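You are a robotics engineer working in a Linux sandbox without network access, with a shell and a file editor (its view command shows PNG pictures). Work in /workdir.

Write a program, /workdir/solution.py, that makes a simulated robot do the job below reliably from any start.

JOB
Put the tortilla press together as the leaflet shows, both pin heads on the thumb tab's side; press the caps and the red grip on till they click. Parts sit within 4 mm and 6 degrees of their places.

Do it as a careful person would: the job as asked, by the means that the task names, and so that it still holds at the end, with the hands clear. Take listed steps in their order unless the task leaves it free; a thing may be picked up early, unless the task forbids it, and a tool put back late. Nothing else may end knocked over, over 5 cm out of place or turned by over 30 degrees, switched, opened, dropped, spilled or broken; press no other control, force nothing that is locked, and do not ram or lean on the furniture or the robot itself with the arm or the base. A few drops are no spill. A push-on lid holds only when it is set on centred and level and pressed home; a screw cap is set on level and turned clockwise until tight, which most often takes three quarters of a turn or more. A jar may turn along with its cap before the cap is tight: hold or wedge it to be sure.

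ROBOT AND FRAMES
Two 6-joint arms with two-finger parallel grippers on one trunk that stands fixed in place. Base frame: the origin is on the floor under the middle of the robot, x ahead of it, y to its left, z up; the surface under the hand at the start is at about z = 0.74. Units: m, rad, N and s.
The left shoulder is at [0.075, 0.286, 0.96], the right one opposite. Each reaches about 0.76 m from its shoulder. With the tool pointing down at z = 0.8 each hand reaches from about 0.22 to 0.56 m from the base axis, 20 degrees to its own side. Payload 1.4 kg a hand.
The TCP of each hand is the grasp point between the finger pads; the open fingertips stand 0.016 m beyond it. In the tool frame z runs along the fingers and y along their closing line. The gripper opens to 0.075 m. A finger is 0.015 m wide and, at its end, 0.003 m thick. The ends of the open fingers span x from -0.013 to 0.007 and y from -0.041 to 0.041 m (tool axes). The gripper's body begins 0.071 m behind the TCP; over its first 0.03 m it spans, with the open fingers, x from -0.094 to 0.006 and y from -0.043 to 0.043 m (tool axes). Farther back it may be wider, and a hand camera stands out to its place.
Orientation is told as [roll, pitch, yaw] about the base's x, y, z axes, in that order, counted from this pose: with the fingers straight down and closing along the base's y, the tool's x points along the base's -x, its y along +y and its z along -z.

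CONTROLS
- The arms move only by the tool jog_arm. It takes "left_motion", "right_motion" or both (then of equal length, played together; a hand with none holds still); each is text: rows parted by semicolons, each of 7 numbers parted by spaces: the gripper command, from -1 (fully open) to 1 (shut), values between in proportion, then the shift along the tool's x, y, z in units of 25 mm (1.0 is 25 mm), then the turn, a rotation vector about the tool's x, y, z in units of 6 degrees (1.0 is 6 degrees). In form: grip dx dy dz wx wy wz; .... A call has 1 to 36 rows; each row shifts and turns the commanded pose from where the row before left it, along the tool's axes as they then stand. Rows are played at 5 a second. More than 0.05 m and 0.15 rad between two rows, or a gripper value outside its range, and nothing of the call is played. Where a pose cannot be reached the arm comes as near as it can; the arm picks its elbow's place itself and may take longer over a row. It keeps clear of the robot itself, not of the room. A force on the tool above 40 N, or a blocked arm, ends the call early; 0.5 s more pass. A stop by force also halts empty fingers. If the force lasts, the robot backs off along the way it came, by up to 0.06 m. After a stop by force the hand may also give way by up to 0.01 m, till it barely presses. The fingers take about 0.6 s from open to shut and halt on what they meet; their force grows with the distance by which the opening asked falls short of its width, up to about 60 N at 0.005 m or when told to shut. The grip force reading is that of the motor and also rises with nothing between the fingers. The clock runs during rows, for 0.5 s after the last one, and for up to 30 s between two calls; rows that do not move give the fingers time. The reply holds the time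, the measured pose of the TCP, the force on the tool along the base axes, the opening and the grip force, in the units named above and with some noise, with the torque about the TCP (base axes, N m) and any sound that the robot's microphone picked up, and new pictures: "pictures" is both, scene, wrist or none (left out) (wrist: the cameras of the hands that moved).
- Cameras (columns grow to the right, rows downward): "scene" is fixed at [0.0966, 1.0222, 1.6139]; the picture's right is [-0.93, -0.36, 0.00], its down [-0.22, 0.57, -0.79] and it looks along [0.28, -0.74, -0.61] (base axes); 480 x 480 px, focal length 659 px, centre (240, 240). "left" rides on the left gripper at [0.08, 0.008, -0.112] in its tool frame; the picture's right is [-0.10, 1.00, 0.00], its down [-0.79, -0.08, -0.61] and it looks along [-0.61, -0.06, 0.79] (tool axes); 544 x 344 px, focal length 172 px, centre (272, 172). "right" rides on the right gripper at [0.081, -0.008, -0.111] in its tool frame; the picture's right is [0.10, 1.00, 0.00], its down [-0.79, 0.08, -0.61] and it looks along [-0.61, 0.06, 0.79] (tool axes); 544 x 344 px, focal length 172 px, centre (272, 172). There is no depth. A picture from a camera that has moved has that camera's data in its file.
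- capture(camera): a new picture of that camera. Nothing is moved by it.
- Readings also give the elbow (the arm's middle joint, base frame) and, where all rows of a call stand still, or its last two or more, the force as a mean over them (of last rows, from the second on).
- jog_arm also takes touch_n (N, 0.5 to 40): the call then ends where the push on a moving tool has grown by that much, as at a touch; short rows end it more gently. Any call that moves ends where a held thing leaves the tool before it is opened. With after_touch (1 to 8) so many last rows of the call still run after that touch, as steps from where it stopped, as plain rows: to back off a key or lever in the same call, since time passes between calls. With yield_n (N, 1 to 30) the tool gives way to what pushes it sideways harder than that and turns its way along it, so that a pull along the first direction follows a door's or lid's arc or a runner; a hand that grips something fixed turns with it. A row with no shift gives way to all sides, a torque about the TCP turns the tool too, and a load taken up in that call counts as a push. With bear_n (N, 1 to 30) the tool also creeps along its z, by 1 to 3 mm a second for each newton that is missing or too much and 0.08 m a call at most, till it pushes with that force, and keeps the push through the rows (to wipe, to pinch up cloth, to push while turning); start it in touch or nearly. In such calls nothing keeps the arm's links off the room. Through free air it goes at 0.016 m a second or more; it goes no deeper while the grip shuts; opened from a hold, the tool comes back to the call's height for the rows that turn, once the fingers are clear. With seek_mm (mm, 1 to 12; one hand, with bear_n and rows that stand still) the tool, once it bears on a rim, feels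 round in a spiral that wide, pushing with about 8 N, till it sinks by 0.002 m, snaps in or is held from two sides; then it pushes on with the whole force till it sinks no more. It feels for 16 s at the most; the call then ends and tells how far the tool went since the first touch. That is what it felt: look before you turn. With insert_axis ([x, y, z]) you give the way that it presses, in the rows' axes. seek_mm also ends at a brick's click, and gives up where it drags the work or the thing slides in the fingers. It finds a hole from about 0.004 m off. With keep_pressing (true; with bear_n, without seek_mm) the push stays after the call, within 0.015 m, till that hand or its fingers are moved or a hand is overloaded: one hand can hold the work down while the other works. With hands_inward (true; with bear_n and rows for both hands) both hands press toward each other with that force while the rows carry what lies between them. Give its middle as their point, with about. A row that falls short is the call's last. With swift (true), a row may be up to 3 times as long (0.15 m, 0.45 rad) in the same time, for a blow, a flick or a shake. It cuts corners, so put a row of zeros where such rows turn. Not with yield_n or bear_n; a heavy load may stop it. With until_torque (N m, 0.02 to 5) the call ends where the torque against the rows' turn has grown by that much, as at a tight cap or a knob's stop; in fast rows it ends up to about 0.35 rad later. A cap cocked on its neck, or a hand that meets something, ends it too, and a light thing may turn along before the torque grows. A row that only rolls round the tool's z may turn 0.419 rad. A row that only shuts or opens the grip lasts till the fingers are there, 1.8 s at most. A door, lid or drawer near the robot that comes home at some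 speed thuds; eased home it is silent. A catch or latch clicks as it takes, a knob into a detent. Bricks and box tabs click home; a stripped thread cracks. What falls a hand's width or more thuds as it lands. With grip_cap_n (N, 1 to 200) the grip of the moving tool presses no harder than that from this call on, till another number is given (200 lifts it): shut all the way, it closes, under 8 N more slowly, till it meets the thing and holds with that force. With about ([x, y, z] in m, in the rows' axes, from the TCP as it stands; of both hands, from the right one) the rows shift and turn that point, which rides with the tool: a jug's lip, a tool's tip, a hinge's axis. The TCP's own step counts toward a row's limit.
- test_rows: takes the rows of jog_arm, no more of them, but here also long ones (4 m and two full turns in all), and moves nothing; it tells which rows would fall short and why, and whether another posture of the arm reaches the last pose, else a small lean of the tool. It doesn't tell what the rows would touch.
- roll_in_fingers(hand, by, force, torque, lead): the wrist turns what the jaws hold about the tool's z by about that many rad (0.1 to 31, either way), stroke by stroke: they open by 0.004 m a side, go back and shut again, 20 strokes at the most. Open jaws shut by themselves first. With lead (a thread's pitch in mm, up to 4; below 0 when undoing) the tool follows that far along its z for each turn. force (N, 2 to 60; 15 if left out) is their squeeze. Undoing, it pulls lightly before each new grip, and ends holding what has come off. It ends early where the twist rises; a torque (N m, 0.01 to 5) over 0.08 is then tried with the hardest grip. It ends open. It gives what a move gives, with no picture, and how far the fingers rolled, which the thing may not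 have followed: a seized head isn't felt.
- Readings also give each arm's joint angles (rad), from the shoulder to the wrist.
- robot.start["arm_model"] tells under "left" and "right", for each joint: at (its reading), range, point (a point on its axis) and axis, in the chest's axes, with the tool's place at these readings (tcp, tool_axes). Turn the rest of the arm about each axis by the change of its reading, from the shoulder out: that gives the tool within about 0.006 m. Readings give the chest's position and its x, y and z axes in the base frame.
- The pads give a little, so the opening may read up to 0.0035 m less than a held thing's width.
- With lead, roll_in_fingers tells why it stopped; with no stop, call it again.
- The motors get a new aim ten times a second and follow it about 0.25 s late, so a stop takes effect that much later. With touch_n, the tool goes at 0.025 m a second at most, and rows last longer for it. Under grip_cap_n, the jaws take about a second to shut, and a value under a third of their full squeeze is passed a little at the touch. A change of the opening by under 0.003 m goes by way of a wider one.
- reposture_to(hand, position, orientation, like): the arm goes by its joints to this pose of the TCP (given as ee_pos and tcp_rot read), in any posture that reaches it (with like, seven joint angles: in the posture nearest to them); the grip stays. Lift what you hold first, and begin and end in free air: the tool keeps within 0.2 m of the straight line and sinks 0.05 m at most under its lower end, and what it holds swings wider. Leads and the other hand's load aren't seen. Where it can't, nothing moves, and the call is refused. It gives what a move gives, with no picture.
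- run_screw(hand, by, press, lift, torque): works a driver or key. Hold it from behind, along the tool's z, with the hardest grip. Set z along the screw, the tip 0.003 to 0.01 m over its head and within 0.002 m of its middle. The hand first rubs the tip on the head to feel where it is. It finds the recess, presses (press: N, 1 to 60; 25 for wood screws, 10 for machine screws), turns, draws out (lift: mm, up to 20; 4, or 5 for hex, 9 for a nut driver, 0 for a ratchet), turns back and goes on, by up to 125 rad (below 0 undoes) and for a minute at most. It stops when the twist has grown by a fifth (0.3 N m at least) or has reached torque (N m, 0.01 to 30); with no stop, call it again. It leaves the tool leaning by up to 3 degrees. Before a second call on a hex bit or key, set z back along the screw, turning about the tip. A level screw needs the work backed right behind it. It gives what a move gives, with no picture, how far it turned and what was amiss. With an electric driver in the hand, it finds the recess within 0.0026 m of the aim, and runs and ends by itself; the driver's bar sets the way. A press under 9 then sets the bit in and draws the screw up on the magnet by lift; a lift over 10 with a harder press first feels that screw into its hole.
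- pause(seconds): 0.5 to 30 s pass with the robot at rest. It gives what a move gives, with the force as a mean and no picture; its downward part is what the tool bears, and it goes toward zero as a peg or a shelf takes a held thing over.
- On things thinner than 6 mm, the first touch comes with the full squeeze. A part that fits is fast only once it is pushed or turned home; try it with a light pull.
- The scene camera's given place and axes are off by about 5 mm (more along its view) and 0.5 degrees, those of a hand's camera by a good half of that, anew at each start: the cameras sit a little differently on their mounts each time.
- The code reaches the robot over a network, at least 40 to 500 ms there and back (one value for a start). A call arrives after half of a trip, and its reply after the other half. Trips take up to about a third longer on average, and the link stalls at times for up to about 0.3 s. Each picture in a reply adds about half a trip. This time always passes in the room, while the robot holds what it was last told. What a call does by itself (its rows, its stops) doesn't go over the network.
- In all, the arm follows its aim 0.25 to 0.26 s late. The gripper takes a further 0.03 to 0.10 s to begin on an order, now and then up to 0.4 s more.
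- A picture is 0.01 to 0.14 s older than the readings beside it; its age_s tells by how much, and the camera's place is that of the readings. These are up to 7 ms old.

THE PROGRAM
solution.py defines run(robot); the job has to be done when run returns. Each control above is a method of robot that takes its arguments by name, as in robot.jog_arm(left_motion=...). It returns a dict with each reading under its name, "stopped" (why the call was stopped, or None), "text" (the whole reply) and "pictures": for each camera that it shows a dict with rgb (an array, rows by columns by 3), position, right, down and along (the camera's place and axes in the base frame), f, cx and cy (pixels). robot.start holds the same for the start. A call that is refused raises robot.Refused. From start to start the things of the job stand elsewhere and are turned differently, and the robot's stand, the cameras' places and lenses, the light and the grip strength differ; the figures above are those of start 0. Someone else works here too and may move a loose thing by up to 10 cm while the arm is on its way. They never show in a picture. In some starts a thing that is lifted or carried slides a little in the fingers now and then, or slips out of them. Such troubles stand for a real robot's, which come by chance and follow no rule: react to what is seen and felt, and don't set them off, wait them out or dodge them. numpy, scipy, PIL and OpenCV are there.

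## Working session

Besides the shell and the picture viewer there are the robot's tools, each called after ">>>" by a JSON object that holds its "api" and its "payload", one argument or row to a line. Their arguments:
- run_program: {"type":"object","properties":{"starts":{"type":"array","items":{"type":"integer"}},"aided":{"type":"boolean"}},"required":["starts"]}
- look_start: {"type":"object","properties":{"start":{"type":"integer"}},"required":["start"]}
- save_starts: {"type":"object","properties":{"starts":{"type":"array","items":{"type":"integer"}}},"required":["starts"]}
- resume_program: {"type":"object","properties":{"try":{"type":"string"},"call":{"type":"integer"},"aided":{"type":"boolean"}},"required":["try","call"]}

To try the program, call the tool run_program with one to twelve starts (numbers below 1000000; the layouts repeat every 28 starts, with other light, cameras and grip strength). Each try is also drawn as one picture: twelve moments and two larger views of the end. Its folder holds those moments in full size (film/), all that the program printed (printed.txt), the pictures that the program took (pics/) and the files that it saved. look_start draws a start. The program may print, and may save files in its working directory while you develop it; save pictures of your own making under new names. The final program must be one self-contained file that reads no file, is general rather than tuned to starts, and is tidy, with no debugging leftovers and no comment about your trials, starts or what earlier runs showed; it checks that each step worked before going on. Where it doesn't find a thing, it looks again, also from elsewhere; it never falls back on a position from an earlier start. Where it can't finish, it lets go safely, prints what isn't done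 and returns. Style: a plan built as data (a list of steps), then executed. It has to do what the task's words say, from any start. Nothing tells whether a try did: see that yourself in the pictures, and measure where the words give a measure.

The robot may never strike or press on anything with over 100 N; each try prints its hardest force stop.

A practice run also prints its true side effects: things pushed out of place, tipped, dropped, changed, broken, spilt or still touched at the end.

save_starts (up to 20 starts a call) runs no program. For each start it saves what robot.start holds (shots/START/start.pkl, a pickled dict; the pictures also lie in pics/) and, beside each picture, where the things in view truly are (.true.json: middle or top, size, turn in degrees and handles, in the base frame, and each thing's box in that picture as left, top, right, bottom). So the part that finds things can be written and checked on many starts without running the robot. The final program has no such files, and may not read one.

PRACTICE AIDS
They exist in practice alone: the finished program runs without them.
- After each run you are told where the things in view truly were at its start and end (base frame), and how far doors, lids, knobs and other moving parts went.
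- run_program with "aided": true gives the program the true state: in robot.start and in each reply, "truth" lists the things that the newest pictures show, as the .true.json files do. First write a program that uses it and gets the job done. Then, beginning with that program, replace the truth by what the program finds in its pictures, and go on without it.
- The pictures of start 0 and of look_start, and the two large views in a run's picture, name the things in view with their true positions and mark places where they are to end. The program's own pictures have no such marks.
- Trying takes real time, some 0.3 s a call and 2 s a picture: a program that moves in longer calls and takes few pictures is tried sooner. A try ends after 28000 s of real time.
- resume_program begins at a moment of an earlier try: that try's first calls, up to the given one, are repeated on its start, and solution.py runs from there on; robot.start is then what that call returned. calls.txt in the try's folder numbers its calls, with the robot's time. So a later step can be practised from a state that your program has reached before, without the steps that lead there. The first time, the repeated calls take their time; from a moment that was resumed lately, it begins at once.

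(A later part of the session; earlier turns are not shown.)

```bash
cd /workdir && ls -la . src dev runs && cat src/p1_shapes.py
```

```text
.:
total 44
drwxr-xr-x  8 agent agent 4096 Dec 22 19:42 .
drwxr-xr-x 22 root  root  4096 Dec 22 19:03 ..
drwxr-xr-x  2 agent agent 4096 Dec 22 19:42 dev
drwxr-xr-x  2 agent agent 4096 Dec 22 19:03 pics
drwxr-xr-x  9 agent agent 4096 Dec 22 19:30 runs
drwxr-xr-x 30 agent agent 4096 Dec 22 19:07 shots
-rw-r--r--  1 agent agent 4124 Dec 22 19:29 solution.py
drwxr-xr-x  2 agent agent 4096 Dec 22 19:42 src
drwxr-xr-x  3 agent agent 4096 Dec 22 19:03 start0

dev:
total 42516
drwxr-xr-x 2 agent agent     4096 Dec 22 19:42 .
drwxr-xr-x 8 agent agent     4096 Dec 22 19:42 ..
-rw-r--r-- 1 agent agent     1072 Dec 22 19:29 an3.py
-rw-r--r-- 1 agent agent     1826 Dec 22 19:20 ba.py
-rw-r--r-- 1 agent agent     9705 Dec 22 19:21 ba0.pkl
-rw-r--r-- 1 agent agent    10799 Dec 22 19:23 ba1.pkl
-rw-r--r-- 1 agent agent     2693 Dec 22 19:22 ba2.py
-rw-r--r-- 1 agent agent      482 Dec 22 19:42 dbg.py
-rw-r--r-- 1 agent agent     1595 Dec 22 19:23 err.py
-rw-r--r-- 1 agent agent     1869 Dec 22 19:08 ex1.py
-rw-r--r-- 1 agent agent      361 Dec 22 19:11 ex2.py
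-rw-r--r-- 1 agent agent      733 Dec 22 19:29 ex3.py
-rw-r--r-- 1 agent agent     2071 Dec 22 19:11 ex_arm.py
-rw-r--r-- 1 agent agent 43418723 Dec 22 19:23 fing.pkl
-rw-r--r-- 1 agent agent     1112 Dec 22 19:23 fing.py
-rw-r--r-- 1 agent agent     1663 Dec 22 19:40 fing2.py
-rw-r--r-- 1 agent agent     2947 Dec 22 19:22 geo.py
-rw-r--r-- 1 agent agent     1638 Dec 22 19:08 lib0.py
-rw-r--r-- 1 agent agent      872 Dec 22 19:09 mont.py
-rw-r--r-- 1 agent agent      872 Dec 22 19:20 t1.py
-rw-r--r-- 1 agent agent     1688 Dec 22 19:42 t2.py
-rw-r--r-- 1 agent agent     1444 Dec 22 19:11 viewlist.py
-rw-r--r-- 1 agent agent     2664 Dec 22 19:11 views.py
-rw-r--r-- 1 agent agent     7391 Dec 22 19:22 vis.py

runs:
total 36
drwxr-xr-x 9 agent agent 4096 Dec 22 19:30 .
drwxr-xr-x 8 agent agent 4096 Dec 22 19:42 ..
drwxr-xr-x 3 agent agent 4096 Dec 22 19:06 002_start1
drwxr-xr-x 4 agent agent 4096 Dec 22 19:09 004_start1
drwxr-xr-x 4 agent agent 4096 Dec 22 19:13 005_start1
drwxr-xr-x 4 agent agent 4096 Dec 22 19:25 006_start1
drwxr-xr-x 4 agent agent 4096 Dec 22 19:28 007_start1
drwxr-xr-x 4 agent agent 4096 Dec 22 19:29 008_start1
drwxr-xr-x 4 agent agent 4096 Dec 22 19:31 009_start1

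src:
total 40
drwxr-xr-x 2 agent agent  4096 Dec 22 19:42 .
drwxr-xr-x 8 agent agent  4096 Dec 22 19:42 ..
-rw-r--r-- 1 agent agent  9457 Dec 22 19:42 p1_shapes.py
-rw-r--r-- 1 agent agent 18299 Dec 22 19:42 p2_vision.py
"""Puts the tortilla press together as its leaflet shows.

Every part has an edge model. A Kalman filter fits these models to the pictures and so keeps the
poses of the parts and the true poses of the hands. The job is a list of steps (PLAN); each step
steers by the pictures, checks its result and tries again where it has to.
"""
import cv2
import numpy as np
from scipy.spatial import ConvexHull
from scipy.spatial.transform import Rotation

MM = 0.001
DEG = np.pi / 180
TABLE = 0.74
UP = np.array([0.0, 0.0, 1.0])
HANDS = ("left", "right")
SIDE = {"left": 1, "right": -1}


class Trouble(Exception):
    """A step did not work as it should."""


# ---------------------------------------------------------------- poses

def turn(vector):
    return Rotation.from_rotvec(vector).as_matrix()


def turn_of(R):
    return Rotation.from_matrix(R).as_rotvec()


def pose(p=(0, 0, 0), R=np.eye(3)):
    T = np.eye(4)
    T[:3, :3], T[:3, 3] = R, p
    return T


def shift(x=0.0, y=0.0, z=0.0):
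    return pose((x, y, z))


def spin(x=0.0, y=0.0, z=0.0):
    return pose(R=turn([x, y, z]))


def twist(v):
    return pose(v[:3], turn(v[3:]))


def twist_of(T):
    return np.r_[T[:3, 3], turn_of(T[:3, :3])]


def inv(T):
    return pose(-T[:3, :3].T @ T[:3, 3], T[:3, :3].T)


def apply(T, points):
    return np.asarray(points) @ T[:3, :3].T + T[:3, 3]


def adjoint(T):
    A = np.zeros((6, 6))
    A[:3, :3] = A[3:, 3:] = T[:3, :3]
    A[:3, 3:] = np.cross(T[:3, 3], T[:3, :3].T).T
    return A


def between(A, B, t):
    return A @ twist(t * twist_of(inv(A) @ B))


def heading(T):
    return np.arctan2(T[1, 0], T[0, 0])


def norm(v):
    return np.linalg.norm(v, axis=-1)


FINGERS_DOWN = spin(y=np.pi)


def tool_turn(roll, pitch, yaw):
    return spin(z=yaw) @ spin(y=pitch) @ spin(x=roll) @ FINGERS_DOWN


# ---------------------------------------------------------------- shapes (in mm)

def circle(radius, n, centre=(0, 0)):
    a = np.arange(n) * 2 * np.pi / n
    return np.c_[np.cos(a), np.sin(a)] * radius + centre


def oblong(u0, u1, v0, v1, rounding=0):
    """A rectangle whose corners, counted from (u1, v1) anticlockwise, may be rounded."""
    outline = []
    corners = ((u1, v1, 1, 1), (u0, v1, -1, 1), (u0, v0, -1, -1), (u1, v0, 1, -1))
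    for k, ((u, v, su, sv), r) in enumerate(zip(corners, np.broadcast_to(rounding, 4))):
        a = (k + np.linspace(0, 1, 5 if r else 1)) * np.pi / 2
        outline.append(np.c_[u + r * (np.cos(a) - su), v + r * (np.sin(a) - sv)])
    return np.vstack(outline)


def lift_out(axis, outline, level):
    order = {"x": [2, 0, 1], "y": [0, 2, 1], "z": [0, 1, 2]}[axis]
    return np.c_[outline, np.full(len(outline), float(level))][:, order]


def prism(axis, outline, low, high, yaw=0, sharp=(True, True)):
    """A convex outline drawn out along an axis: its edges and its bounding planes.

    An edge is (start, end, normal of one face, normal of the other, whether it shows as a crease).
    """
    outline = np.asarray(outline, float)
    R = turn([0, 0, yaw * DEG])
    run = np.roll(outline, -1, 0) - outline
    N = lift_out(axis, np.c_[run[:, 1], -run[:, 0]] / norm(run)[:, None], 0) @ R.T
    along = lift_out(axis, [[0, 0]], 1)[0] @ R.T
    A, B = (lift_out(axis, outline, level) @ R.T * MM for level in (low, high))
    edges = []
    for i in range(len(outline)):
        edges += [(A[i - 1], A[i], N[i - 1], -along, sharp[0]), (B[i - 1], B[i], N[i - 1], along, sharp[1]),
                  (A[i], B[i], N[i - 1], N[i], N[i - 1] @ N[i] < 0.8)]
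    return edges, [np.r_[np.c_[N, (N * A).sum(1)], [[*along, high * MM], [*-along, -low * MM]]]]


def mouth(radius, centre, y, facing):
    """The rim of a bore along y."""
    P = lift_out("y", circle(radius, 16, centre), y) * MM
    normal = np.array([0.0, facing, 0.0])
    return [(P[i - 1], P[i], normal, normal, True) for i in range(16)], []


def blind(piece):
    """A piece that hides things and stands in the way but has no edges to go by."""
    return [], piece[1]


def depth_in(solids, points):
    """How deep each point lies in the nearest of the convex solids (below zero: outside)."""
    return np.max([(s[:, 3] - points @ s[:, :3].T).min(1) for s in solids], 0)


def hidden_by(solids, eye, points):
    rays, hidden = points - eye, np.zeros(len(points), bool)
    for s in solids:
        rate = rays @ s[:, :3].T
        t = (s[:, 3] - 0.2 * MM - s[:, :3] @ eye) / np.where(np.abs(rate) < 1e-12, 1e-12, rate)
        hidden |= np.where(rate < 0, t, 0).max(1).clip(0) < np.where(rate >= 0, t, 1).min(1).clip(max=1)
    return hidden


class Shape:
    """Points along the edges of a thing, its solids, and where its colour must show."""

    def __init__(self, pieces, step, colour=None, probes=()):
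        a, b, n1, n2, crease = map(np.array, zip(*[e for edges, _ in pieces for e in edges]))
        self.solids = [s for _, solids in pieces for s in solids]
        length = norm(b - a)
        count = np.maximum(1, np.round(length / (step * MM))).astype(int)
        i = np.repeat(np.arange(len(a)), count)
        t = np.concatenate([(np.arange(c) + 0.5) / c for c in count])
        self.points, self.spans = a[i] + (b - a)[i] * t[:, None], ((b - a) / count[:, None])[i]
        self.n1, self.n2, self.crease = n1[i], n2[i], crease[i]
        self.colour, self.probes = colour, np.array(probes, float) * MM

    def edges_facing(self, eye):
        view = eye - self.points
        view /= norm(view)[:, None]
        f1, f2 = (view * self.n1).sum(1), (view * self.n2).sum(1)
        return np.flatnonzero(((f1 > 0) != (f2 > 0)) | (self.crease & (f1 > 0.08) & (f2 > 0.08)))


# The base's frame lies on the table under the plate's middle; x runs to the lid's hinge, y to the caps.
EAR_IN, EAR_OUT = 21.2, 30.7
HINGE, PIVOT = (97.6, 30.0), (-97.1, 56.4)


def base_shape():
    pieces = [prism("z", circle(80, 96), 10.6, 19.5), prism("z", oblong(-113.1, 114.5, -EAR_OUT, EAR_OUT), 8.4, 16.3),
              prism("z", oblong(110.8, 114.5, -EAR_IN, EAR_IN), 16.3, 27.3)]
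    for low, high in ((-EAR_OUT, -EAR_IN), (EAR_IN, EAR_OUT)):
        for x0, x1, top, hole in ((-113.1, -81.2, 71.2, PIVOT), (82, 114.5, 44.7, HINGE)):
            pieces += [prism("y", oblong(x0, x1, 16.3, top, [6.6, 6.6, 0, 0]), low, high),
                       mouth(4.5, hole, low, -1), mouth(4.5, hole, high, 1)]
    return Shape(pieces, 2)


def lid_shape():
    knuckle = np.r_[oblong(77, 108.8, 0, 21.4, 5.5)[:9], [(72.5, 7), (72.5, 0.6)], oblong(77, 108.8, 0, 21.4, 5.5)[15:]]
    pieces = [prism("z", circle(80, 96), 0.6, 7.3), prism("y", knuckle, -20.3, 20.3),
              prism("y", [(77, 7.3), (77, 15.5), (41.8, 24.7), (-64.2, 24.7), (-74.2, 7.3)], -7.3, 7.3),
              prism("z", oblong(79, 99.8, -11, 11, [6, 0, 0, 6]), 2.5, 7.3, yaw=-125)]
    pieces += [prism("z", oblong(12, 72.5, -1.5, 1.5), 7.3, 8.5, yaw=a, sharp=(False, False))
               for a in (-135, -90, -45, 45, 90, 135)]
    return Shape(pieces + [mouth(4.4, (97.2, 9.9), s * 20.3, s) for s in (-1, 1)], 2)


def lever_shape():
    pieces = [prism("y", oblong(-12, 12, -11, 11, 5.5), -20.3, 20.3), prism("x", oblong(-7.5, 7.5, -10.1, 5.2), 12, 140.2),
              prism("x", circle(5.4, 24, (0, -1.2)), 140.2, 194.4)]
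    return Shape(pieces + [mouth(4.3, (0, 0), s * 20.3, s) for s in (-1, 1)], 1.5)


def board_shape(half_width):
    probes = [(x, s * (half_width - 10), 6) for x in (-100, -50, 0, 50, 100) for s in (-1, 1)]
    return Shape([prism("z", oblong(-115, 115, -half_width, half_width, 8), 0, 6.4, sharp=(False, False))], 3, "wood", probes)


# The small parts lie along y: a pin from its head, a cap and the grip from their open ends.
SHAPES = {
    "base": base_shape(), "lid": lid_shape(), "lever": lever_shape(),
    "lid board": board_shape(130), "pin board": board_shape(75),
    "pin": Shape([prism("y", circle(8.9, 24), 0, 12), prism("y", circle(3.9, 16), 12, 85.6, sharp=(True, False))],
                 1, "brass", [(0, y, 0) for y in (3, 9, 20, 35, 50, 65, 80)]),
    "cap": Shape([prism("y", circle(8.8, 24), 0, 15, sharp=(False, False))],
                 1, "black", [(x, y, 0) for x in (-4, 4) for y in (4, 12)]),
    "grip": Shape([prism("y", circle(10.8, 24), 0, 67, sharp=(True, False))],
                  1, "red", [(x, y, 0) for x in (-5, 5) for y in (6, 25, 45, 62)]),
}

# A finger in the tool's frame, as (x, distance from its inner face, z).
FINGER_BACK = [(5, 3.9, 14), (5, 4.7, 10), (5, 6.6, 0), (5, 8.6, -10), (5, 12.7, -20), (5, 17, -30), (5, 21, -40), (5, 24.5, -50)]
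FINGER_FRONT = [(-3, 0, 14), (-8.5, 0, 8), (-14, 0, 2), (-18.5, 0, -4.6), (-27, 0, -17.6), (-35, 0, -29.7)]


def finger_points(points, side, gap):
    return np.array(points, float) * [MM, side * MM, MM] + [0, side * gap / 2, 0]


def hand_solids(gap):
    """Convex solids that cover the gripper, with a little to spare."""
    tip = [(7, -0.5, 17), (-5, -0.5, 16), (7, 5, 17), (-5, 5, 16)]
    knee = [(8, -0.5, -10), (-24, -0.5, -10), (8, 10, -10), (-24, 4, -10)]
    root = [(8, -0.5, -72), (-62, -0.5, -72), (8, 33, -72), (8, 28, -52), (-62, 8, -72)]
    hulls = [finger_points(part, side, gap) for side in (-1, 1) for part in (tip + knee, knee + root)]
    for x0, x1, y, z0, z1 in ((-94, 8, 44, -105, -64), (-76, -12, 32, -200, -105)):
        hulls.append(np.array([(x, s * y, z) for x in (x0, x1) for s in (-1, 1) for z in (z0, z1)]) * MM)
    return [ConvexHull(points).equations * [1, 1, 1, -1] for points in hulls]
```

```bash
cd /workdir && cat src/p2_vision.py
```

```text
# ---------------------------------------------------------------- pictures

class Picture:
    """One camera picture with the edge and colour maps that the fits read."""

    def __init__(self, camera, data):
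        self.camera, self.rgb, self.f = camera, data["rgb"], data["f"]
        self.centre = np.array([data["cx"], data["cy"]]) - 0.5
        self.size = np.array(self.rgb.shape[1::-1])
        axes = Rotation.from_matrix(np.c_[data["right"], data["down"], data["along"]]).as_matrix()
        self.given_pose = pose(data["position"], axes)
        self.smooth = cv2.GaussianBlur(self.rgb.astype(np.float32), (0, 0), 0.5)
        self.maps = {}

    def project(self, points):
        return points[..., :2] / np.maximum(points[..., 2:], 1e-3) * self.f + self.centre

    def shows(self, points):
        at = self.project(points)
        return (points[..., 2] > 0.02) & (at > 3).all(-1) & (at < self.size - 4).all(-1)

    def cell(self, at):
        """Row and column of the pixels nearest to these places."""
        at = np.clip(np.rint(at).astype(int), 0, self.size - 1)
        return at[..., 1], at[..., 0]

    def edgelets(self, points, spans):
        """Place, normal and length in the picture of short edge pieces given in the camera's frame."""
        at = self.project(points)
        run = self.project(points + spans) - at
        length = norm(run) + 1e-9
        return at, np.c_[-run[:, 1], run[:, 0]] / length[:, None], np.minimum(length, 5)

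    def edge_map(self, spread):
        """For each of twelve directions, how near (within `spread` pixels) an edge of it lies."""
        if not self.maps.get(0):
            log = cv2.GaussianBlur(np.log(self.smooth + 20), (0, 0), 0.7)
            gx, gy = cv2.Sobel(log, -1, 1, 0, scale=1 / 8), cv2.Sobel(log, -1, 0, 1, scale=1 / 8)
            a, b = (gx * gx - gy * gy).mean(2), 2 * (gx * gy).mean(2)
            angle, steep = 0.5 * np.arctan2(b, a), np.sqrt(np.hypot(a, b))
            X, Y = np.meshgrid(*(np.arange(n, dtype=np.float32) for n in self.size))
            near = {k: cv2.remap(steep, X + k * np.cos(angle), Y + k * np.sin(angle), cv2.INTER_LINEAR) for k in (-2, -1, 1, 2)}
            peak = (steep - np.minimum(near[2], near[-2])).clip(0) * (steep >= np.maximum(near[1], near[-1]))
            edge = peak ** 2 / (peak ** 2 + 0.012 ** 2)
            self.maps[0] = [(edge * np.exp(-(np.sin(angle - k * np.pi / 12) / 0.27) ** 2)).astype(np.float32) for k in range(12)]
        if spread not in self.maps:
            disc = cv2.getStructuringElement(cv2.MORPH_ELLIPSE, (2 * spread + 1,) * 2)
            self.maps[spread] = np.array([cv2.GaussianBlur(cv2.dilate(m, disc), (0, 0), 0.8 * spread) for m in self.maps[0]])
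        return self.maps[spread]

    def edge_score(self, at, normals, spread):
        direction = np.rint(np.arctan2(normals[:, 1], normals[:, 0]) * 12 / np.pi).astype(int) % 12
        return self.edge_map(spread)[(direction, *self.cell(at))].mean(-1)

    def colour_map(self, colour):
        if colour not in self.maps:
            pixels = self.smooth[::4, ::4].reshape(-1, 3) + 1
            pale = pixels[(pixels.min(1) > 0.55 * pixels.max(1)) & (pixels.sum(1) > np.median(pixels.sum(1)))]
            white = np.median(pale, 0) if len(pale) > 50 else np.full(3, 190.0)
            r, g, b = np.moveaxis((self.smooth + 2) / white, 2, 0)
            self.maps.update(red=(g < 0.45 * r) & (r > 0.25), black=(r < 0.42) & (g < 0.42) & (b > 0.65 * r),
                             brass=(g > 0.62 * r) & (b < 0.47 * g), wood=(g > 0.55 * r) & (b < 0.68 * r))
        return self.maps[colour]

    def nearest_edges(self, at, normals, tolerance):
        """How far along its normal each place lies from the likeliest edge, and how clear that edge is."""
        s = np.arange(-3 * tolerance - 1.5, 3 * tolerance + 1.6, 0.5)
        profile = 0
        for k in (-1, 0, 1):
            q = (at + k * normals[:, ::-1] * [1, -1])[:, None] + normals[:, None] * s[:, None]
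            profile = profile + cv2.remap(self.smooth, q.astype(np.float32), None, cv2.INTER_CUBIC,
                                          borderMode=cv2.BORDER_REPLICATE) / 3
        steep = np.sqrt((((profile[:, 2:] - profile[:, :-2]) / (profile.mean(1, keepdims=True) + 20)) ** 2).mean(2))
        a, b, c = steep[:, :-2], steep[:, 1:-1], steep[:, 2:]
        is_peak = (b > a) & (b >= c)
        offset = np.where(is_peak, s[2:-2] + 0.25 * (a - c) / np.minimum(a - 2 * b + c, -1e-9), 0)
        clear = is_peak * b ** 2 / (b ** 2 + 0.02 ** 2)
        merit = clear * (b / steep.max(1, keepdims=True).clip(1e-6)) ** 0.7 * np.exp(-0.5 * (offset / (1.5 * tolerance)) ** 2)
        best = np.arange(len(at)), merit.argmax(1)
        return offset[best], clear[best]

    def motion(self, A, points):
        """How the pictures of a thing's points move with a twist of the thing; A is its pose in the camera."""
        seen = apply(A, points)
        rate = np.zeros((len(points), 2, 3))
        rate[:, 0, 0] = rate[:, 1, 1] = 1
        rate[:, :, 2] = -seen[:, :2] / seen[:, 2:]
        rate = (rate * (self.f / seen[:, 2])[:, None, None]) @ A[:3, :3]
        return np.concatenate([rate, np.cross(points[:, None], rate)], 2)

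    def edge_equations(self, A, points, spans, tolerance):
        """Normal equations for the twist that lays a thing's edges on the picture's, and the share that matches."""
        at, normals, length = self.edgelets(apply(A, points), spans @ A[:3, :3].T)
        offset, clear = self.nearest_edges(at, normals, tolerance)
        J = np.einsum("ni,nij->nj", normals, self.motion(A, points))
        weight = 0.5 * length * clear / (1 + (offset / (0.8 * tolerance)) ** 2) ** 2
        match = np.average(clear * np.exp(-0.5 * (offset / 0.8) ** 2), weights=length)
        return J.T @ (J * weight[:, None]), J.T @ (weight * offset), match


def nominal_mount(hand):
    vector = {"left": [-0.4965, -0.5476, 1.602], "right": [-0.5334, -0.484, 1.4157]}[hand]
    return pose([0.08, 0.008 * SIDE[hand], -0.1113], turn(vector))


def true_mount(picture, gap):
    """The camera's pose in the tool's frame, from the outline of the fingers; None if it does not show."""
    points, spans = [], []
    for outline in (FINGER_BACK, FINGER_FRONT):
        for side in (-1, 1):
            P = finger_points(outline, side, gap)
            for a, b in zip(P, P[1:]):
                points += [a + (b - a) * t for t in (0.1, 0.3, 0.5, 0.7, 0.9)]
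                spans += [(b - a) / 5] * 5
    points, spans, nominal = np.array(points), np.array(spans), inv(nominal_mount(picture.camera))
    at, normals, _ = picture.edgelets(apply(nominal, points), spans @ nominal[:3, :3].T)
    grid = np.stack(np.meshgrid(*[np.arange(-8, 9) * MM] * 3), -1).reshape(-1, 3)
    score = picture.edge_score(at + np.einsum("nij,gj->gni", picture.motion(nominal, points)[:, :, :3], grid), normals, 1)
    x = np.r_[grid[np.argmax(score - (norm(grid) / 0.03) ** 2)], 0, 0, 0]
    prior = np.diag(1 / np.array([3 * MM] * 3 + [0.2 * DEG] * 3) ** 2)
    for tolerance in (1.5, 1, 1, 1):
        H, b, match = picture.edge_equations(nominal @ twist(x), points, spans, tolerance)
        x += np.linalg.solve(H + prior, b - prior @ x)
    return inv(nominal @ twist(x)) if match > 0.7 else None


# ---------------------------------------------------------------- what is known of the world

def spread_of(x, y, z, roll, pitch, yaw):
    return np.array([x * MM, y * MM, z * MM, roll * DEG, pitch * DEG, yaw * DEG])


class Frame:
    """A pose, given in its parent's frame, with six places in the filter's state for its error."""

    def __init__(self, index, shape=None):
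        self.slot, self.shape = slice(6 * index, 6 * index + 6), shape
        self.local, self.parent, self.known = np.eye(4), None, False


class World:
    """A Kalman filter over the poses of the things, the hands and the joints' offsets."""

    FIT_SPREAD = spread_of(0.15, 0.15, 0.15, 0.1, 0.1, 0.1)
    GOOD_MATCH = 0.45

    def __init__(self, things):
        names = [*HANDS, *(hand + " joints" for hand in HANDS), "scene", *things]
        self.frames = {name: Frame(i, SHAPES[things[name]] if name in things else None) for i, name in enumerate(names)}
        self.things = list(things)
        self.x, self.P = np.zeros(6 * len(names)), np.zeros((6 * len(names),) * 2)
        self.mount = {hand: nominal_mount(hand) for hand in HANDS}
        self.joint_map, self.gripper = {}, {}
        self.rng = np.random.default_rng(0)
        self.loosen("scene", spread_of(5, 5, 8, 0.5, 0.5, 0.5))
        for hand in HANDS:
            self.loosen(hand, spread_of(4, 4, 4, 0.7, 0.7, 0.7))
            self.loosen(hand + " joints", np.array([0.7, 2, 3, 3.5, 1.5, 1.7]) * DEG)

    def loosen(self, name, spread):
        slot = self.frames[name].slot
        self.P[slot, slot] += np.diag(np.square(spread))

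    def put(self, name, T, spread, parent=None):
        """Sets a thing's pose (given in the room) anew."""
        frame = self.frames[name]
        frame.local, frame.parent, frame.known = inv(self.pose(parent)) @ T if parent else T, parent, True
        self.x[frame.slot] = self.P[frame.slot] = self.P[:, frame.slot] = 0
        self.loosen(name, spread)

    def hand_moved(self, hand, reading, joint_map, gap):
        """Takes a new reading; the part of its error that joint offsets do not explain fades with the way."""
        frame = self.frames[hand]
        step = twist_of(inv(frame.local) @ reading)
        keep = np.exp(-(norm(step[:3]) / 0.35) ** 2 - (norm(step[3:]) / 1.2) ** 2)
        self.x[frame.slot] *= keep
        self.P[frame.slot] *= keep
        self.P[:, frame.slot] *= keep
        if hand in self.joint_map:
            play = min(1.0, 0.1 + norm(step[:3]) / 0.01)
            self.loosen(hand, spread_of(4, 4, 4, 0.7, 0.7, 0.7) * np.sqrt(1 - keep ** 2 + 0.06 * play ** 2))
        frame.local, self.joint_map[hand], self.gripper[hand] = reading, joint_map, hand_solids(gap)

    def error(self, name):
        error = self.x[self.frames[name].slot]
        return error + self.joint_map[name] @ self.x[self.frames[name + " joints"].slot] if name in HANDS else error

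    def pose(self, name, within=None):
        frame = self.frames[name]
        T = frame.local @ twist(self.error(name))
        T = self.pose(frame.parent) @ T if frame.parent else T
        return inv(self.pose(within)) @ T if within else T

    def camera(self, name):
        return self.pose(name) @ self.mount.get(name, np.eye(4))

    def sway(self, name):
        """How a frame's pose moves with the state, as a twist in the room's axes."""
        frame, A = self.frames[name], adjoint(self.pose(name))
        J = self.sway(frame.parent) if frame.parent else np.zeros((6, len(self.x)))
        J[:, frame.slot] += A
        if name in HANDS:
            J[:, self.frames[name + " joints"].slot] += A @ self.joint_map[name]
        return J

    def relative_sway(self, name, other):
        return adjoint(inv(self.pose(name))) @ (self.sway(name) - self.sway(other))

    def solids(self):
        hands = [(hand, self.gripper[hand]) for hand in HANDS]
        return hands + [(name, self.frames[name].shape.solids) for name in self.things if self.frames[name].known]

    def in_view(self, picture, name):
        """The edge points of a thing that nothing known hides from the camera."""
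        shape, camera, T = self.frames[name].shape, self.camera(picture.camera), self.pose(name)
        i = shape.edges_facing(apply(inv(T), camera[:3, 3]))
        i = i[picture.shows(apply(inv(camera) @ T, shape.points[i]))]
        for other, solids in self.solids():
            into = inv(self.pose(other))
            i = i[~hidden_by(solids, apply(into, camera[:3, 3]), apply(into @ T, shape.points[i]))]
        return shape.points[i], shape.spans[i]

    def _views(self, picture, names):
        """For each thing of which enough is in view: its edge points, their spans and their length in pixels."""
        views = {}
        for name in names:
            points, spans = self.in_view(picture, name)
            A = inv(self.camera(picture.camera)) @ self.pose(name)
            length = picture.edgelets(apply(A, points), spans @ A[:3, :3].T)[2]
            if length.sum() > 20:
                views[name] = points, spans, length
        return views

    def _rough_fit(self, picture, names, prior_state):
        """Searches the few directions of the state that move the edges most, from coarse to fine."""
        views = self._views(picture, names)
        if not views:
            return
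        values, vectors = np.linalg.eigh(self.P)
        root = vectors * np.sqrt(values.clip(0))
        share = min(1.0, 220 / sum(len(points) for points, _, _ in views.values()))
        parts = []
        for name, (points, spans, length) in views.items():
            i = self.rng.choice(len(points), max(6, int(share * len(points))), p=length / length.sum())
            A = inv(self.camera(picture.camera)) @ self.pose(name)
            parts.append((*picture.edgelets(apply(A, points[i]), spans[i] @ A[:3, :3].T)[:2],
                          picture.motion(A, points[i]) @ self.relative_sway(name, picture.camera)))
        at, normals, motion = map(np.concatenate, zip(*parts))
        _, size, modes = np.linalg.svd((motion @ root).reshape(2 * len(at), -1) / np.sqrt(len(at)), full_matrices=False)
        if size[0] < 0.8:
            return
        size, modes = size[:8].clip(1e-3), root @ modes[:8].T
        at, motion = at + motion @ (prior_state - self.x), (motion @ modes).reshape(2 * len(at), -1)
        tries = self.rng.normal(size=(3000 if size[0] > 4 else 600, len(size))) * 1.2
        for spread in [s for s in (8, 8, 5, 5, 3, 3, 2, 2, 1, 1, 1) if s <= max(1, 0.6 * size[0])]:
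            score = picture.edge_score(at + (tries @ motion.T).reshape(len(tries), -1, 2), normals, spread)
            best = tries[np.argsort(0.004 * (tries ** 2).sum(1) - score)[:50]]
            a, b, c = best[self.rng.integers(0, 50, (3, 800))]
            tries = np.r_[best, a + 0.5 * (b - c) + self.rng.normal(size=a.shape) * np.minimum(0.4 * spread / size, 0.3)]
        self.x = prior_state + modes @ best[0]

    def _fine_fit(self, picture, names, prior_state):
        """The iterated Kalman update; gives the matching share of each thing's edges, and the new covariance."""
        matches, gain = {}, np.eye(len(self.x))
        for k, tolerance in enumerate((2, 1.4, 1, 1, 1)):
            views = self._views(picture, names) if k in (0, 2) else views
            information, pull, matches = np.zeros_like(self.P), np.zeros_like(self.x), {}
            for name, (points, spans, _) in views.items():
                A = inv(self.camera(picture.camera)) @ self.pose(name)
                H, b, matches[name] = picture.edge_equations(A, points, spans, tolerance)
                J = self.relative_sway(name, picture.camera)
                soften = J.T @ np.linalg.inv(np.eye(6) + H * self.FIT_SPREAD ** 2)
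                information += soften @ H @ J
                pull += soften @ b
            gain = np.linalg.solve(np.eye(len(self.x)) + self.P @ information, self.P)
            self.x = prior_state + gain @ (pull + information @ (self.x - prior_state))
        return matches, (gain + gain.T) / 2

    def fit(self, picture, names):
        """Updates the state from those of the things that match the picture; gives the match of each in view."""
        names, prior_state, result = [name for name in names if self.frames[name].known], self.x.copy(), {}
        while names:
            for _ in range(2):
                self._rough_fit(picture, names, prior_state)
            matches, P = self._fine_fit(picture, names, prior_state)
            result.update(matches)
            if matches and min(matches.values()) >= self.GOOD_MATCH:
                self.P = P
                break
            self.x = prior_state.copy()
            names = [name for name in matches if name != min(matches, key=matches.get)]
        return result

    def candidates(self, picture, name, region, height, yaws, count=4):
        """The poses lying level within a region (x0, x1, y0, y1) whose edges and colour match the picture best."""
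        shape, into = self.frames[name].shape, inv(self.camera(picture.camera))
        tile, found = 0.1, []
        for x in np.arange(region[0], region[1], tile) + tile / 2:
            for y in np.arange(region[2], region[3], tile) + tile / 2:
                middle = apply(into, [x, y, height])
                if not picture.shows(middle):
                    continue
                pixel = middle[2] / picture.f
                steps = np.arange(-tile / 2, tile / 2, np.clip(2.5 * pixel, 3 * MM, 6 * MM))
                grid = np.stack(np.meshgrid(steps, steps, [0.0]), -1).reshape(-1, 3)
                for yaw in yaws:
                    A = into @ shift(x, y, height) @ spin(z=yaw)
                    offsets, bonus = grid, np.zeros(len(grid))
                    if shape.colour:
                        probes = apply(A, shape.probes) + (grid @ into[:3, :3].T)[:, None]
                        bonus = picture.colour_map(shape.colour)[picture.cell(picture.project(probes))].mean(1)
                        offsets, bonus = grid[bonus > 0.5], bonus[bonus > 0.5]
                    if len(offsets) == 0:
                        continue
                    eye = inv(A)[:3, 3]
                    i = self.rng.permutation(shape.edges_facing(eye))[:160]
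                    i = i[~hidden_by(shape.solids, eye, shape.points[i])]
                    points = apply(A, shape.points[i])
                    normals = picture.edgelets(points, shape.spans[i] @ A[:3, :3].T)[1]
                    at = picture.project(points + (offsets @ into[:3, :3].T)[:, None])
                    score = picture.edge_score(at, normals, 2) + 0.5 * bonus
                    for k in np.argsort(-score)[:1]:
                        found.append((score[k], shift(*(offsets[k] + [x, y, height])) @ spin(z=yaw)))
        chosen = []
        for _, T in sorted(found, key=lambda item: -item[0]):
            if len(chosen) < count and all(norm(T[:3, 3] - other[:3, 3]) > 0.02 for other in chosen):
                chosen.append(T)
        return chosen
```

```bash
cd /workdir && cat dev/lib0.py dev/ex_arm.py dev/dbg.py dev/geo.py dev/t2.py; cat shots/0/pics/000_scene.true.json | head -c 3000
```

```text
import numpy as np, pickle
from scipy.spatial.transform import Rotation as Rot
from scipy.optimize import least_squares
R0=np.diag([-1.,1,-1])
def rpy(r,p,y): return Rot.from_euler('xyz',[r,p,y]).as_matrix()@R0
def rpyd(r,p,y): return rpy(*np.radians([r,p,y]))
def to_rpy(R): return Rot.from_matrix(R@R0).as_euler('xyz')
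def rv(v): return Rot.from_rotvec(v).as_matrix()
def lg(R): return Rot.from_matrix(R).as_rotvec()
class Kin:
    def __init__(s,start,h):
        m=start['arm_model'][h]; s.idx=[0,1,3,4,5,6]
        s.at=np.array(m['at'])[s.idx]; s.rng=np.array(m['range'])[s.idx]
        s.pt=np.array(m['point'])[s.idx]+start['chest position']; s.ax=np.array(m['axis'])[s.idx]
        s.ax/=np.linalg.norm(s.ax,axis=1)[:,None]
        s.tcp=np.array(m['tcp'])+start['chest position']; s.R=Rot.from_matrix(np.array(m['tool_axes']).T).as_matrix()
    def fk(s,q,full=False):
        R=np.eye(3);t=np.zeros(3);P=[];A=[]
        for i in range(6):
            P.append(R@s.pt[i]+t);A.append(R@s.ax[i])
            Ri=rv(s.ax[i]*(q[i]-s.at[i])); t=t+R@(s.pt[i]-Ri@s.pt[i]); R=R@Ri
        if full: return R@s.tcp+t,R@s.R,np.array(P),np.array(A)
        return R@s.tcp+t,R@s.R
    def ik(s,p,R,q0=None):
        q=np.array(s.at if q0 is None else q0,float)
        for it in range(60):
            a,B,P,A=s.fk(q,True)
            e=np.r_[p-a,0.2*lg(R@B.T)]
            if np.linalg.norm(e)<1e-5: break
            J=np.r_[np.cross(A,a-P).T,0.2*A.T]
            dq=J.T@np.linalg.solve(J@J.T+1e-4*np.eye(6),e)
            dq*=min(1,0.4/np.abs(dq).max())
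            q=np.clip(q+dq,s.rng[:,0],s.rng[:,1])
        return q,np.linalg.norm(e)
class Arm:
    def __init__(s,robot,h):
        s.r=robot;s.h=h;s.upd(robot.start);s.cp=s.p.copy();s.cR=s.R.copy();s.g=-1
    def upd(s,o):
        s.o=o;s.p=np.array(o[s.h+'_ee_pos']);s.R=rpy(*o[s.h+'_tcp_rot'])
    def go(s,p,R,v=0.04,w=0.12,hold=1,frm='cmd',**kw):
        p=np.array(p,float)
        p0,Ra=(s.cp,s.cR) if frm=='cmd' else (s.p,s.R)
        r=lg(Ra.T@R);n=int(max(1,np.ceil(np.linalg.norm(p-p0)/v),np.ceil(np.linalg.norm(r)/w)))
        rows=[]
        for i in range(n):
            d=(Ra@rv(r*i/n)).T@(p-p0)/n
            rows.append([s.g,*(d/0.025),*np.degrees(r/n)/6])
        rows+=[[s.g,0,0,0,0,0,0]]*hold
        o=s.r.jog_arm(**{s.h+'_motion':';'.join(' '.join('%.4f'%x for x in row) for row in rows)},**kw)
        s.cp,s.cR=p,R;s.upd(o)
        print(s.h,'t',o['time_s'],'aim',p.round(4),'err mm',((s.p-p)*1000).round(1),'deg',np.degrees(lg(s.R@R.T)).round(2),'F',o[s.h+'_ft_force'],o['stopped'])
        return o
    def path(s,poses,hold=1,**kw):
        rows=[];p0,Ra=s.cp,s.cR
        for p,R in poses:
            rows.append([s.g,*(Ra.T@(p-p0)/0.025),*np.degrees(lg(Ra.T@R))/6]);p0,Ra=p,R
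        rows+=[[s.g,0,0,0,0,0,0]]*hold
        for i in range(0,len(rows),36):
            o=s.r.jog_arm(**{s.h+'_motion':';'.join(' '.join('%.4f'%x for x in row) for row in rows[i:i+36])},**(kw if i+36>=len(rows) else {}))
        s.cp,s.cR=p,R;s.upd(o)
        print(s.h,'t',o['time_s'],'aim',p.round(4),'err mm',((s.p-p)*1000).round(1),'deg',np.degrees(lg(s.R@R.T)).round(2),'F',o[s.h+'_ft_force'],o['stopped'])
        return o
    def goj(s,p,R,lift=0.09,**kw):
        K=Kin(s.r.start,s.h);q0,_=K.ik(s.cp,s.cR,np.array(s.o[s.h+'_joint angles'])[K.idx]);q1,e=K.ik(np.array(p),R)
        n=8
        while True:
            Q=[q0+(q1-q0)*t+np.array([0,-lift*4,lift*1.0,0,0,0])*np.sin(np.pi*t)**0.7 for t in np.linspace(0,1-1e-9,n+1)]
            P=[K.fk(q) for q in Q]
            if all(np.linalg.norm(a[0]-b[0])<0.045 and np.linalg.norm(lg(a[1].T@b[1]))<0.13 for a,b in zip(P,P[1:])): break
            n+=2
        return s.path(P[1:],**kw)
def overlay(world,picture,scale=2):
    im=cv2.resize(picture.rgb,None,fx=scale,fy=scale,interpolation=cv2.INTER_CUBIC);C=inv(world.camera(picture.camera))
    for k,n in enumerate(world.things):
        if not world.frames[n].known: continue
        for u in picture.project(apply(C@world.pose(n),world.in_view(picture,n)[0])):
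            x,y=((u+.5)*scale-.5).round().astype(int);im[y:y+1+scale//3,x:x+1+scale//3]=[(0,255,0),(0,0,255),(255,0,255),(0,255,255)][k%4]
    return im
from vis import *
G0=dict(R=80,dz0=5,dz1=16,yi=21.5,yo=31.5,nx0=-114,nx1=-80,ntop=71,nr=7,ez0=5,nhx=-97,nhz=56,hr=5,fx0=84,fx1=114,ftop=44,fr=7,fhx=99,fhz=29,bx0=110,btop=28,pz=11,
 lR=80,lt=9,lw=8,lx0=-71,lx0t=-62,lh=26,lxb=45,lh2=20,kx0=81,kx1=109,kz0=0,kz1=25,kw=20.5,kr=4,khx=97,khz=12,
 vx0=-12,vx1=12,vw=20.5,vz=11,vr=4,bw=7,bz0=-7,bz1=9,bx1=145,tr=6,tz=1,tx1=195,
 sr=4,hl=12,tabA=-125,tabW=11,tabR=100,lx1=85,rw=1.3,rh=1.5,rl=71,bt=6,lby=130,lbx=115,hr2=4.5,hr3=4.5,tabz=2,pl=87,cl=15,gl=67,cr=9,gr=11,br=1.5,lbt=6)
def base(g):
    p=[prism('z',circle(g['R'],96),g['dz0'],g['dz1'])]
    for s in (-1,1):
        lo,hi=sorted([s*g['yi'],s*g['yo']])
        p+=[prism('y',rrect(g['nx0'],g['nx1'],g['pz'],g['ntop'],[g['nr']]*2+[0,0]),lo,hi),prism('y',rrect(g['fx0'],g['fx1'],g['pz'],g['ftop'],[g['fr']]*2+[0,0]),lo,hi)]
        for c in ((g['nhx'],g['nhz']),(g['fhx'],g['fhz'])): p+=[ring('y',g['hr'],c,lo,-1),ring('y',g['hr'],c,hi,1)]
    p+=[prism('z',rrect(g['nx0'],g['fx1'],-g['yo']+.01,g['yo']-.01),g['ez0'],g['pz']),prism('z',rrect(g['bx0'],g['fx1'],-g['yi'],g['yi']),g['pz'],g['btop'])]
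    return p
def lid(g):
    p=[prism('z',circle(g['lR'],96),0,g['lt']),
       prism('y',[(g['lx1'],g['lt']),(g['lx1'],g['lh2']),(g['lxb'],g['lh']),(g['lx0t'],g['lh']),(g['lx0'],g['lt'])],-g['lw'],g['lw']),
       prism('y',rrect(g['kx0'],g['kx1'],g['kz0'],g['kz1'],g['kr']),-g['kw'],g['kw']),
       prism('z',rrect(79,g['tabR'],-g['tabW'],g['tabW'],[6,0,0,6]),g['tabz'],g['lt'],turn=g['tabA'])]
    p+=[prism('z',rrect(12,g['rl'],-g['rw'],g['rw']),g['lt'],g['lt']+g['rh'],turn=a,sides=False) for a in (45,90,135,-45,-90,-135)]
    return p+[ring('y',g['hr2'],(g['khx'],g['khz']),s*g['kw'],s) for s in (-1,1)]
def lever(g):
    p=[prism('y',rrect(g['vx0'],g['vx1'],-g['vz'],g['vz'],g['vr']),-g['vw'],g['vw']),
       prism('x',rrect(-g['bw'],g['bw'],g['bz0'],g['bz1']),g['vx1'],g['bx1']),
       prism('x',circle(g['tr'],24,(0,g['tz'])),g['bx1'],g['tx1'])]
    return p+[ring('y',g['hr3'],(0,0),s*g['vw'],s) for s in (-1,1)]
def pin(g): return [prism('y',circle(9,24),0,g['hl']),prism('y',circle(g['sr'],16),g['hl'],g['pl'])]
def cap(g): return [prism('y',circle(g['cr'],24),0,g['cl'])]
def grip(g): return [prism('y',circle(g['gr'],24),0,g['gl'])]
def lboard(g): return [prism('z',rrect(-115,115,-130,130,8),0,g['lbt'])]
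def pboard(g): return [prism('z',rrect(-115,115,-75,75,8),0,g['bt'])]
B={'press base':base,'press lid':lid,'press lever':lever,'brass pin':pin,'pin cap':cap,'lever grip':grip,'lid board':lboard,'pin board':pboard}
def true_pose(t):
    n=t['name'];c=np.array(t['centre']);y=np.radians(t['yaw']+(90 if n in('press base','press lid','press lever','lid board','pin board') else 180));R=Rz(y)
    off={'press base':[0,0,35.5],'press lid':[14.5,-3,13],'press lever':[91.5,0,0],'brass pin':[0,43.5,0],'pin cap':[0,8,0],'lever grip':[0,35,0],'lid board':[0,0,8],'pin board':[0,0,6.5]}[n]
    return pose(c-R@np.array(off)/1000,R)
import sys,pickle,json,time; sys.path.insert(0,'dev')
from mont import mont
exec(open('src/p1_shapes.py').read()+open('src/p2_vision.py').read()+open('dev/dbg.py').read())
from geo import true_pose
np.set_printoptions(linewidth=200,suppress=True,precision=1)
TH={'base':'base','lid':'lid','lever':'lever','lid board':'lid board','pin board':'pin board','pin':'pin','cap':'cap','grip':'grip'}
TN={'base':'press base','lid':'press lid','lever':'press lever','pin':'brass pin','cap':'pin cap','grip':'lever grip'}
HT={'base':0,'lid':16,'lever':27,'lid board':0,'pin board':0,'pin':16.7,'cap':17,'grip':19}
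for s in range(0,28,2):
    st=pickle.load(open(f'shots/{s}/start.pkl','rb'));W=World(TH);line=f'{s} '
    for h in HANDS:
        W.hand_moved(h,shift(*st[h+'_ee_pos'])@tool_turn(*st[h+'_tcp_rot']),np.zeros((6,6)),0.075)
        m=true_mount(Picture(h,st['pictures'][h]),st[h+'_finger_gap']);line+=str(None if m is None else (m[:3,3]-nominal_mount(h)[:3,3])*1000)
    pic=Picture('scene',st['pictures']['scene']);W.frames['scene'].local=pic.given_pose
    tr=json.load(open(f'shots/{s}/pics/000_scene.true.json'))['things'];t0=time.time()
    for n in TH:
        c=W.candidates(pic,n,(0.35,0.7,-0.45,0.55),TABLE+HT[n]*MM,np.arange(-30,31,6)*DEG);res=[]
        for T in c:
            x,P=W.x.copy(),W.P.copy();W.put(n,T,spread_of(5,5,.5,.1,.1,3));q=W.fit(pic,[n]).get(n,0)
            res.append((q,min([norm(true_pose(t)[:2,3]-W.pose(n)[:2,3])*1000 for t in tr if t['name']==TN.get(n,n)]+[999])));W.x,W.P=x,P;W.frames[n].known=False
        line+=f' {n} '+'%.2f/%.2f'%(max([q for q,d in res if d<20]+[0]),max([q for q,d in res if d>=20]+[0]))
    print(line,round(time.time()-t0))
{"time_s": 0.0, "things": [{"name": "press base", "centre": [0.528, -0.013, 0.775], "size": [0.16, 0.228, 0.071], "yaw": -88.0, "tilt": 0, "foot_top_z": [0.74, 0.811], "box": [172, 210, 283, 264]}, {"name": "press lid", "centre": [0.519, 0.335, 0.769], "size": [0.166, 0.189, 0.026], "yaw": -81.0, "tilt": 0, "foot_top_z": [0.756, 0.782], "box": [100, 319, 210, 390]}, {"name": "press lever", "centre": [0.529, 0.212, 0.767], "size": [0.041, 0.022, 0.207], "yaw": -81.0, "tilt": 90, "foot_top_z": [0.756, 0.778], "box": [129, 291, 238, 321]}, {"name": "brass pin", "centre": [0.442, -0.211, 0.757], "size": [0.018, 0.018, 0.087], "yaw": -179.0, "tilt": 90, "foot_top_z": [0.748, 0.766], "box": [287, 186, 302, 208]},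 {"name": "brass pin", "centre": [0.497, -0.21, 0.757], "size": [0.018, 0.018, 0.087], "yaw": -179.0, "tilt": 90, "foot_top_z": [0.748, 0.766], "box": [264, 180, 280, 204]}, {"name": "lever grip", "centre": [0.604, -0.204, 0.759], "size": [0.022, 0.022, 0.07], "yaw": -179.0, "tilt": 90, "foot_top_z": [0.747, 0.771], "box": [219, 174, 237, 196]}, {"name": "pin cap", "centre": [0.55, -0.161, 0.757], "size": [0.018, 0.018, 0.016], "yaw": -179.0, "tilt": 90, "foot_top_z": [0.747, 0.767], "box": [238, 194, 247, 204]}, {"name": "pin cap", "centre": [0.552, -0.221, 0.757], "size": [0.018, 0.018, 0.016], "yaw": -179.0, "tilt": 90, "foot_top_z": [0.747, 0.767], "box": [247, 181, 255, 190]}, {"name": "lid board", "centre": [0.516, 0.297, 0.748], "size": [0.26, 0.23, 0.016], "yaw": -81.0, "tilt": 0, "foot_top_z": [0.74, 0.756], "box": [82, 286, 245, 411]}, {"name": "pin board", "centre": [0.517, -0.205, 0.746], "size": [0.15, 0.23, 0.013], "yaw": -89.0, "tilt": 0, "foot_top_z": [0.74, 0.753], "box": [206, 172, 315, 225]}]}
```

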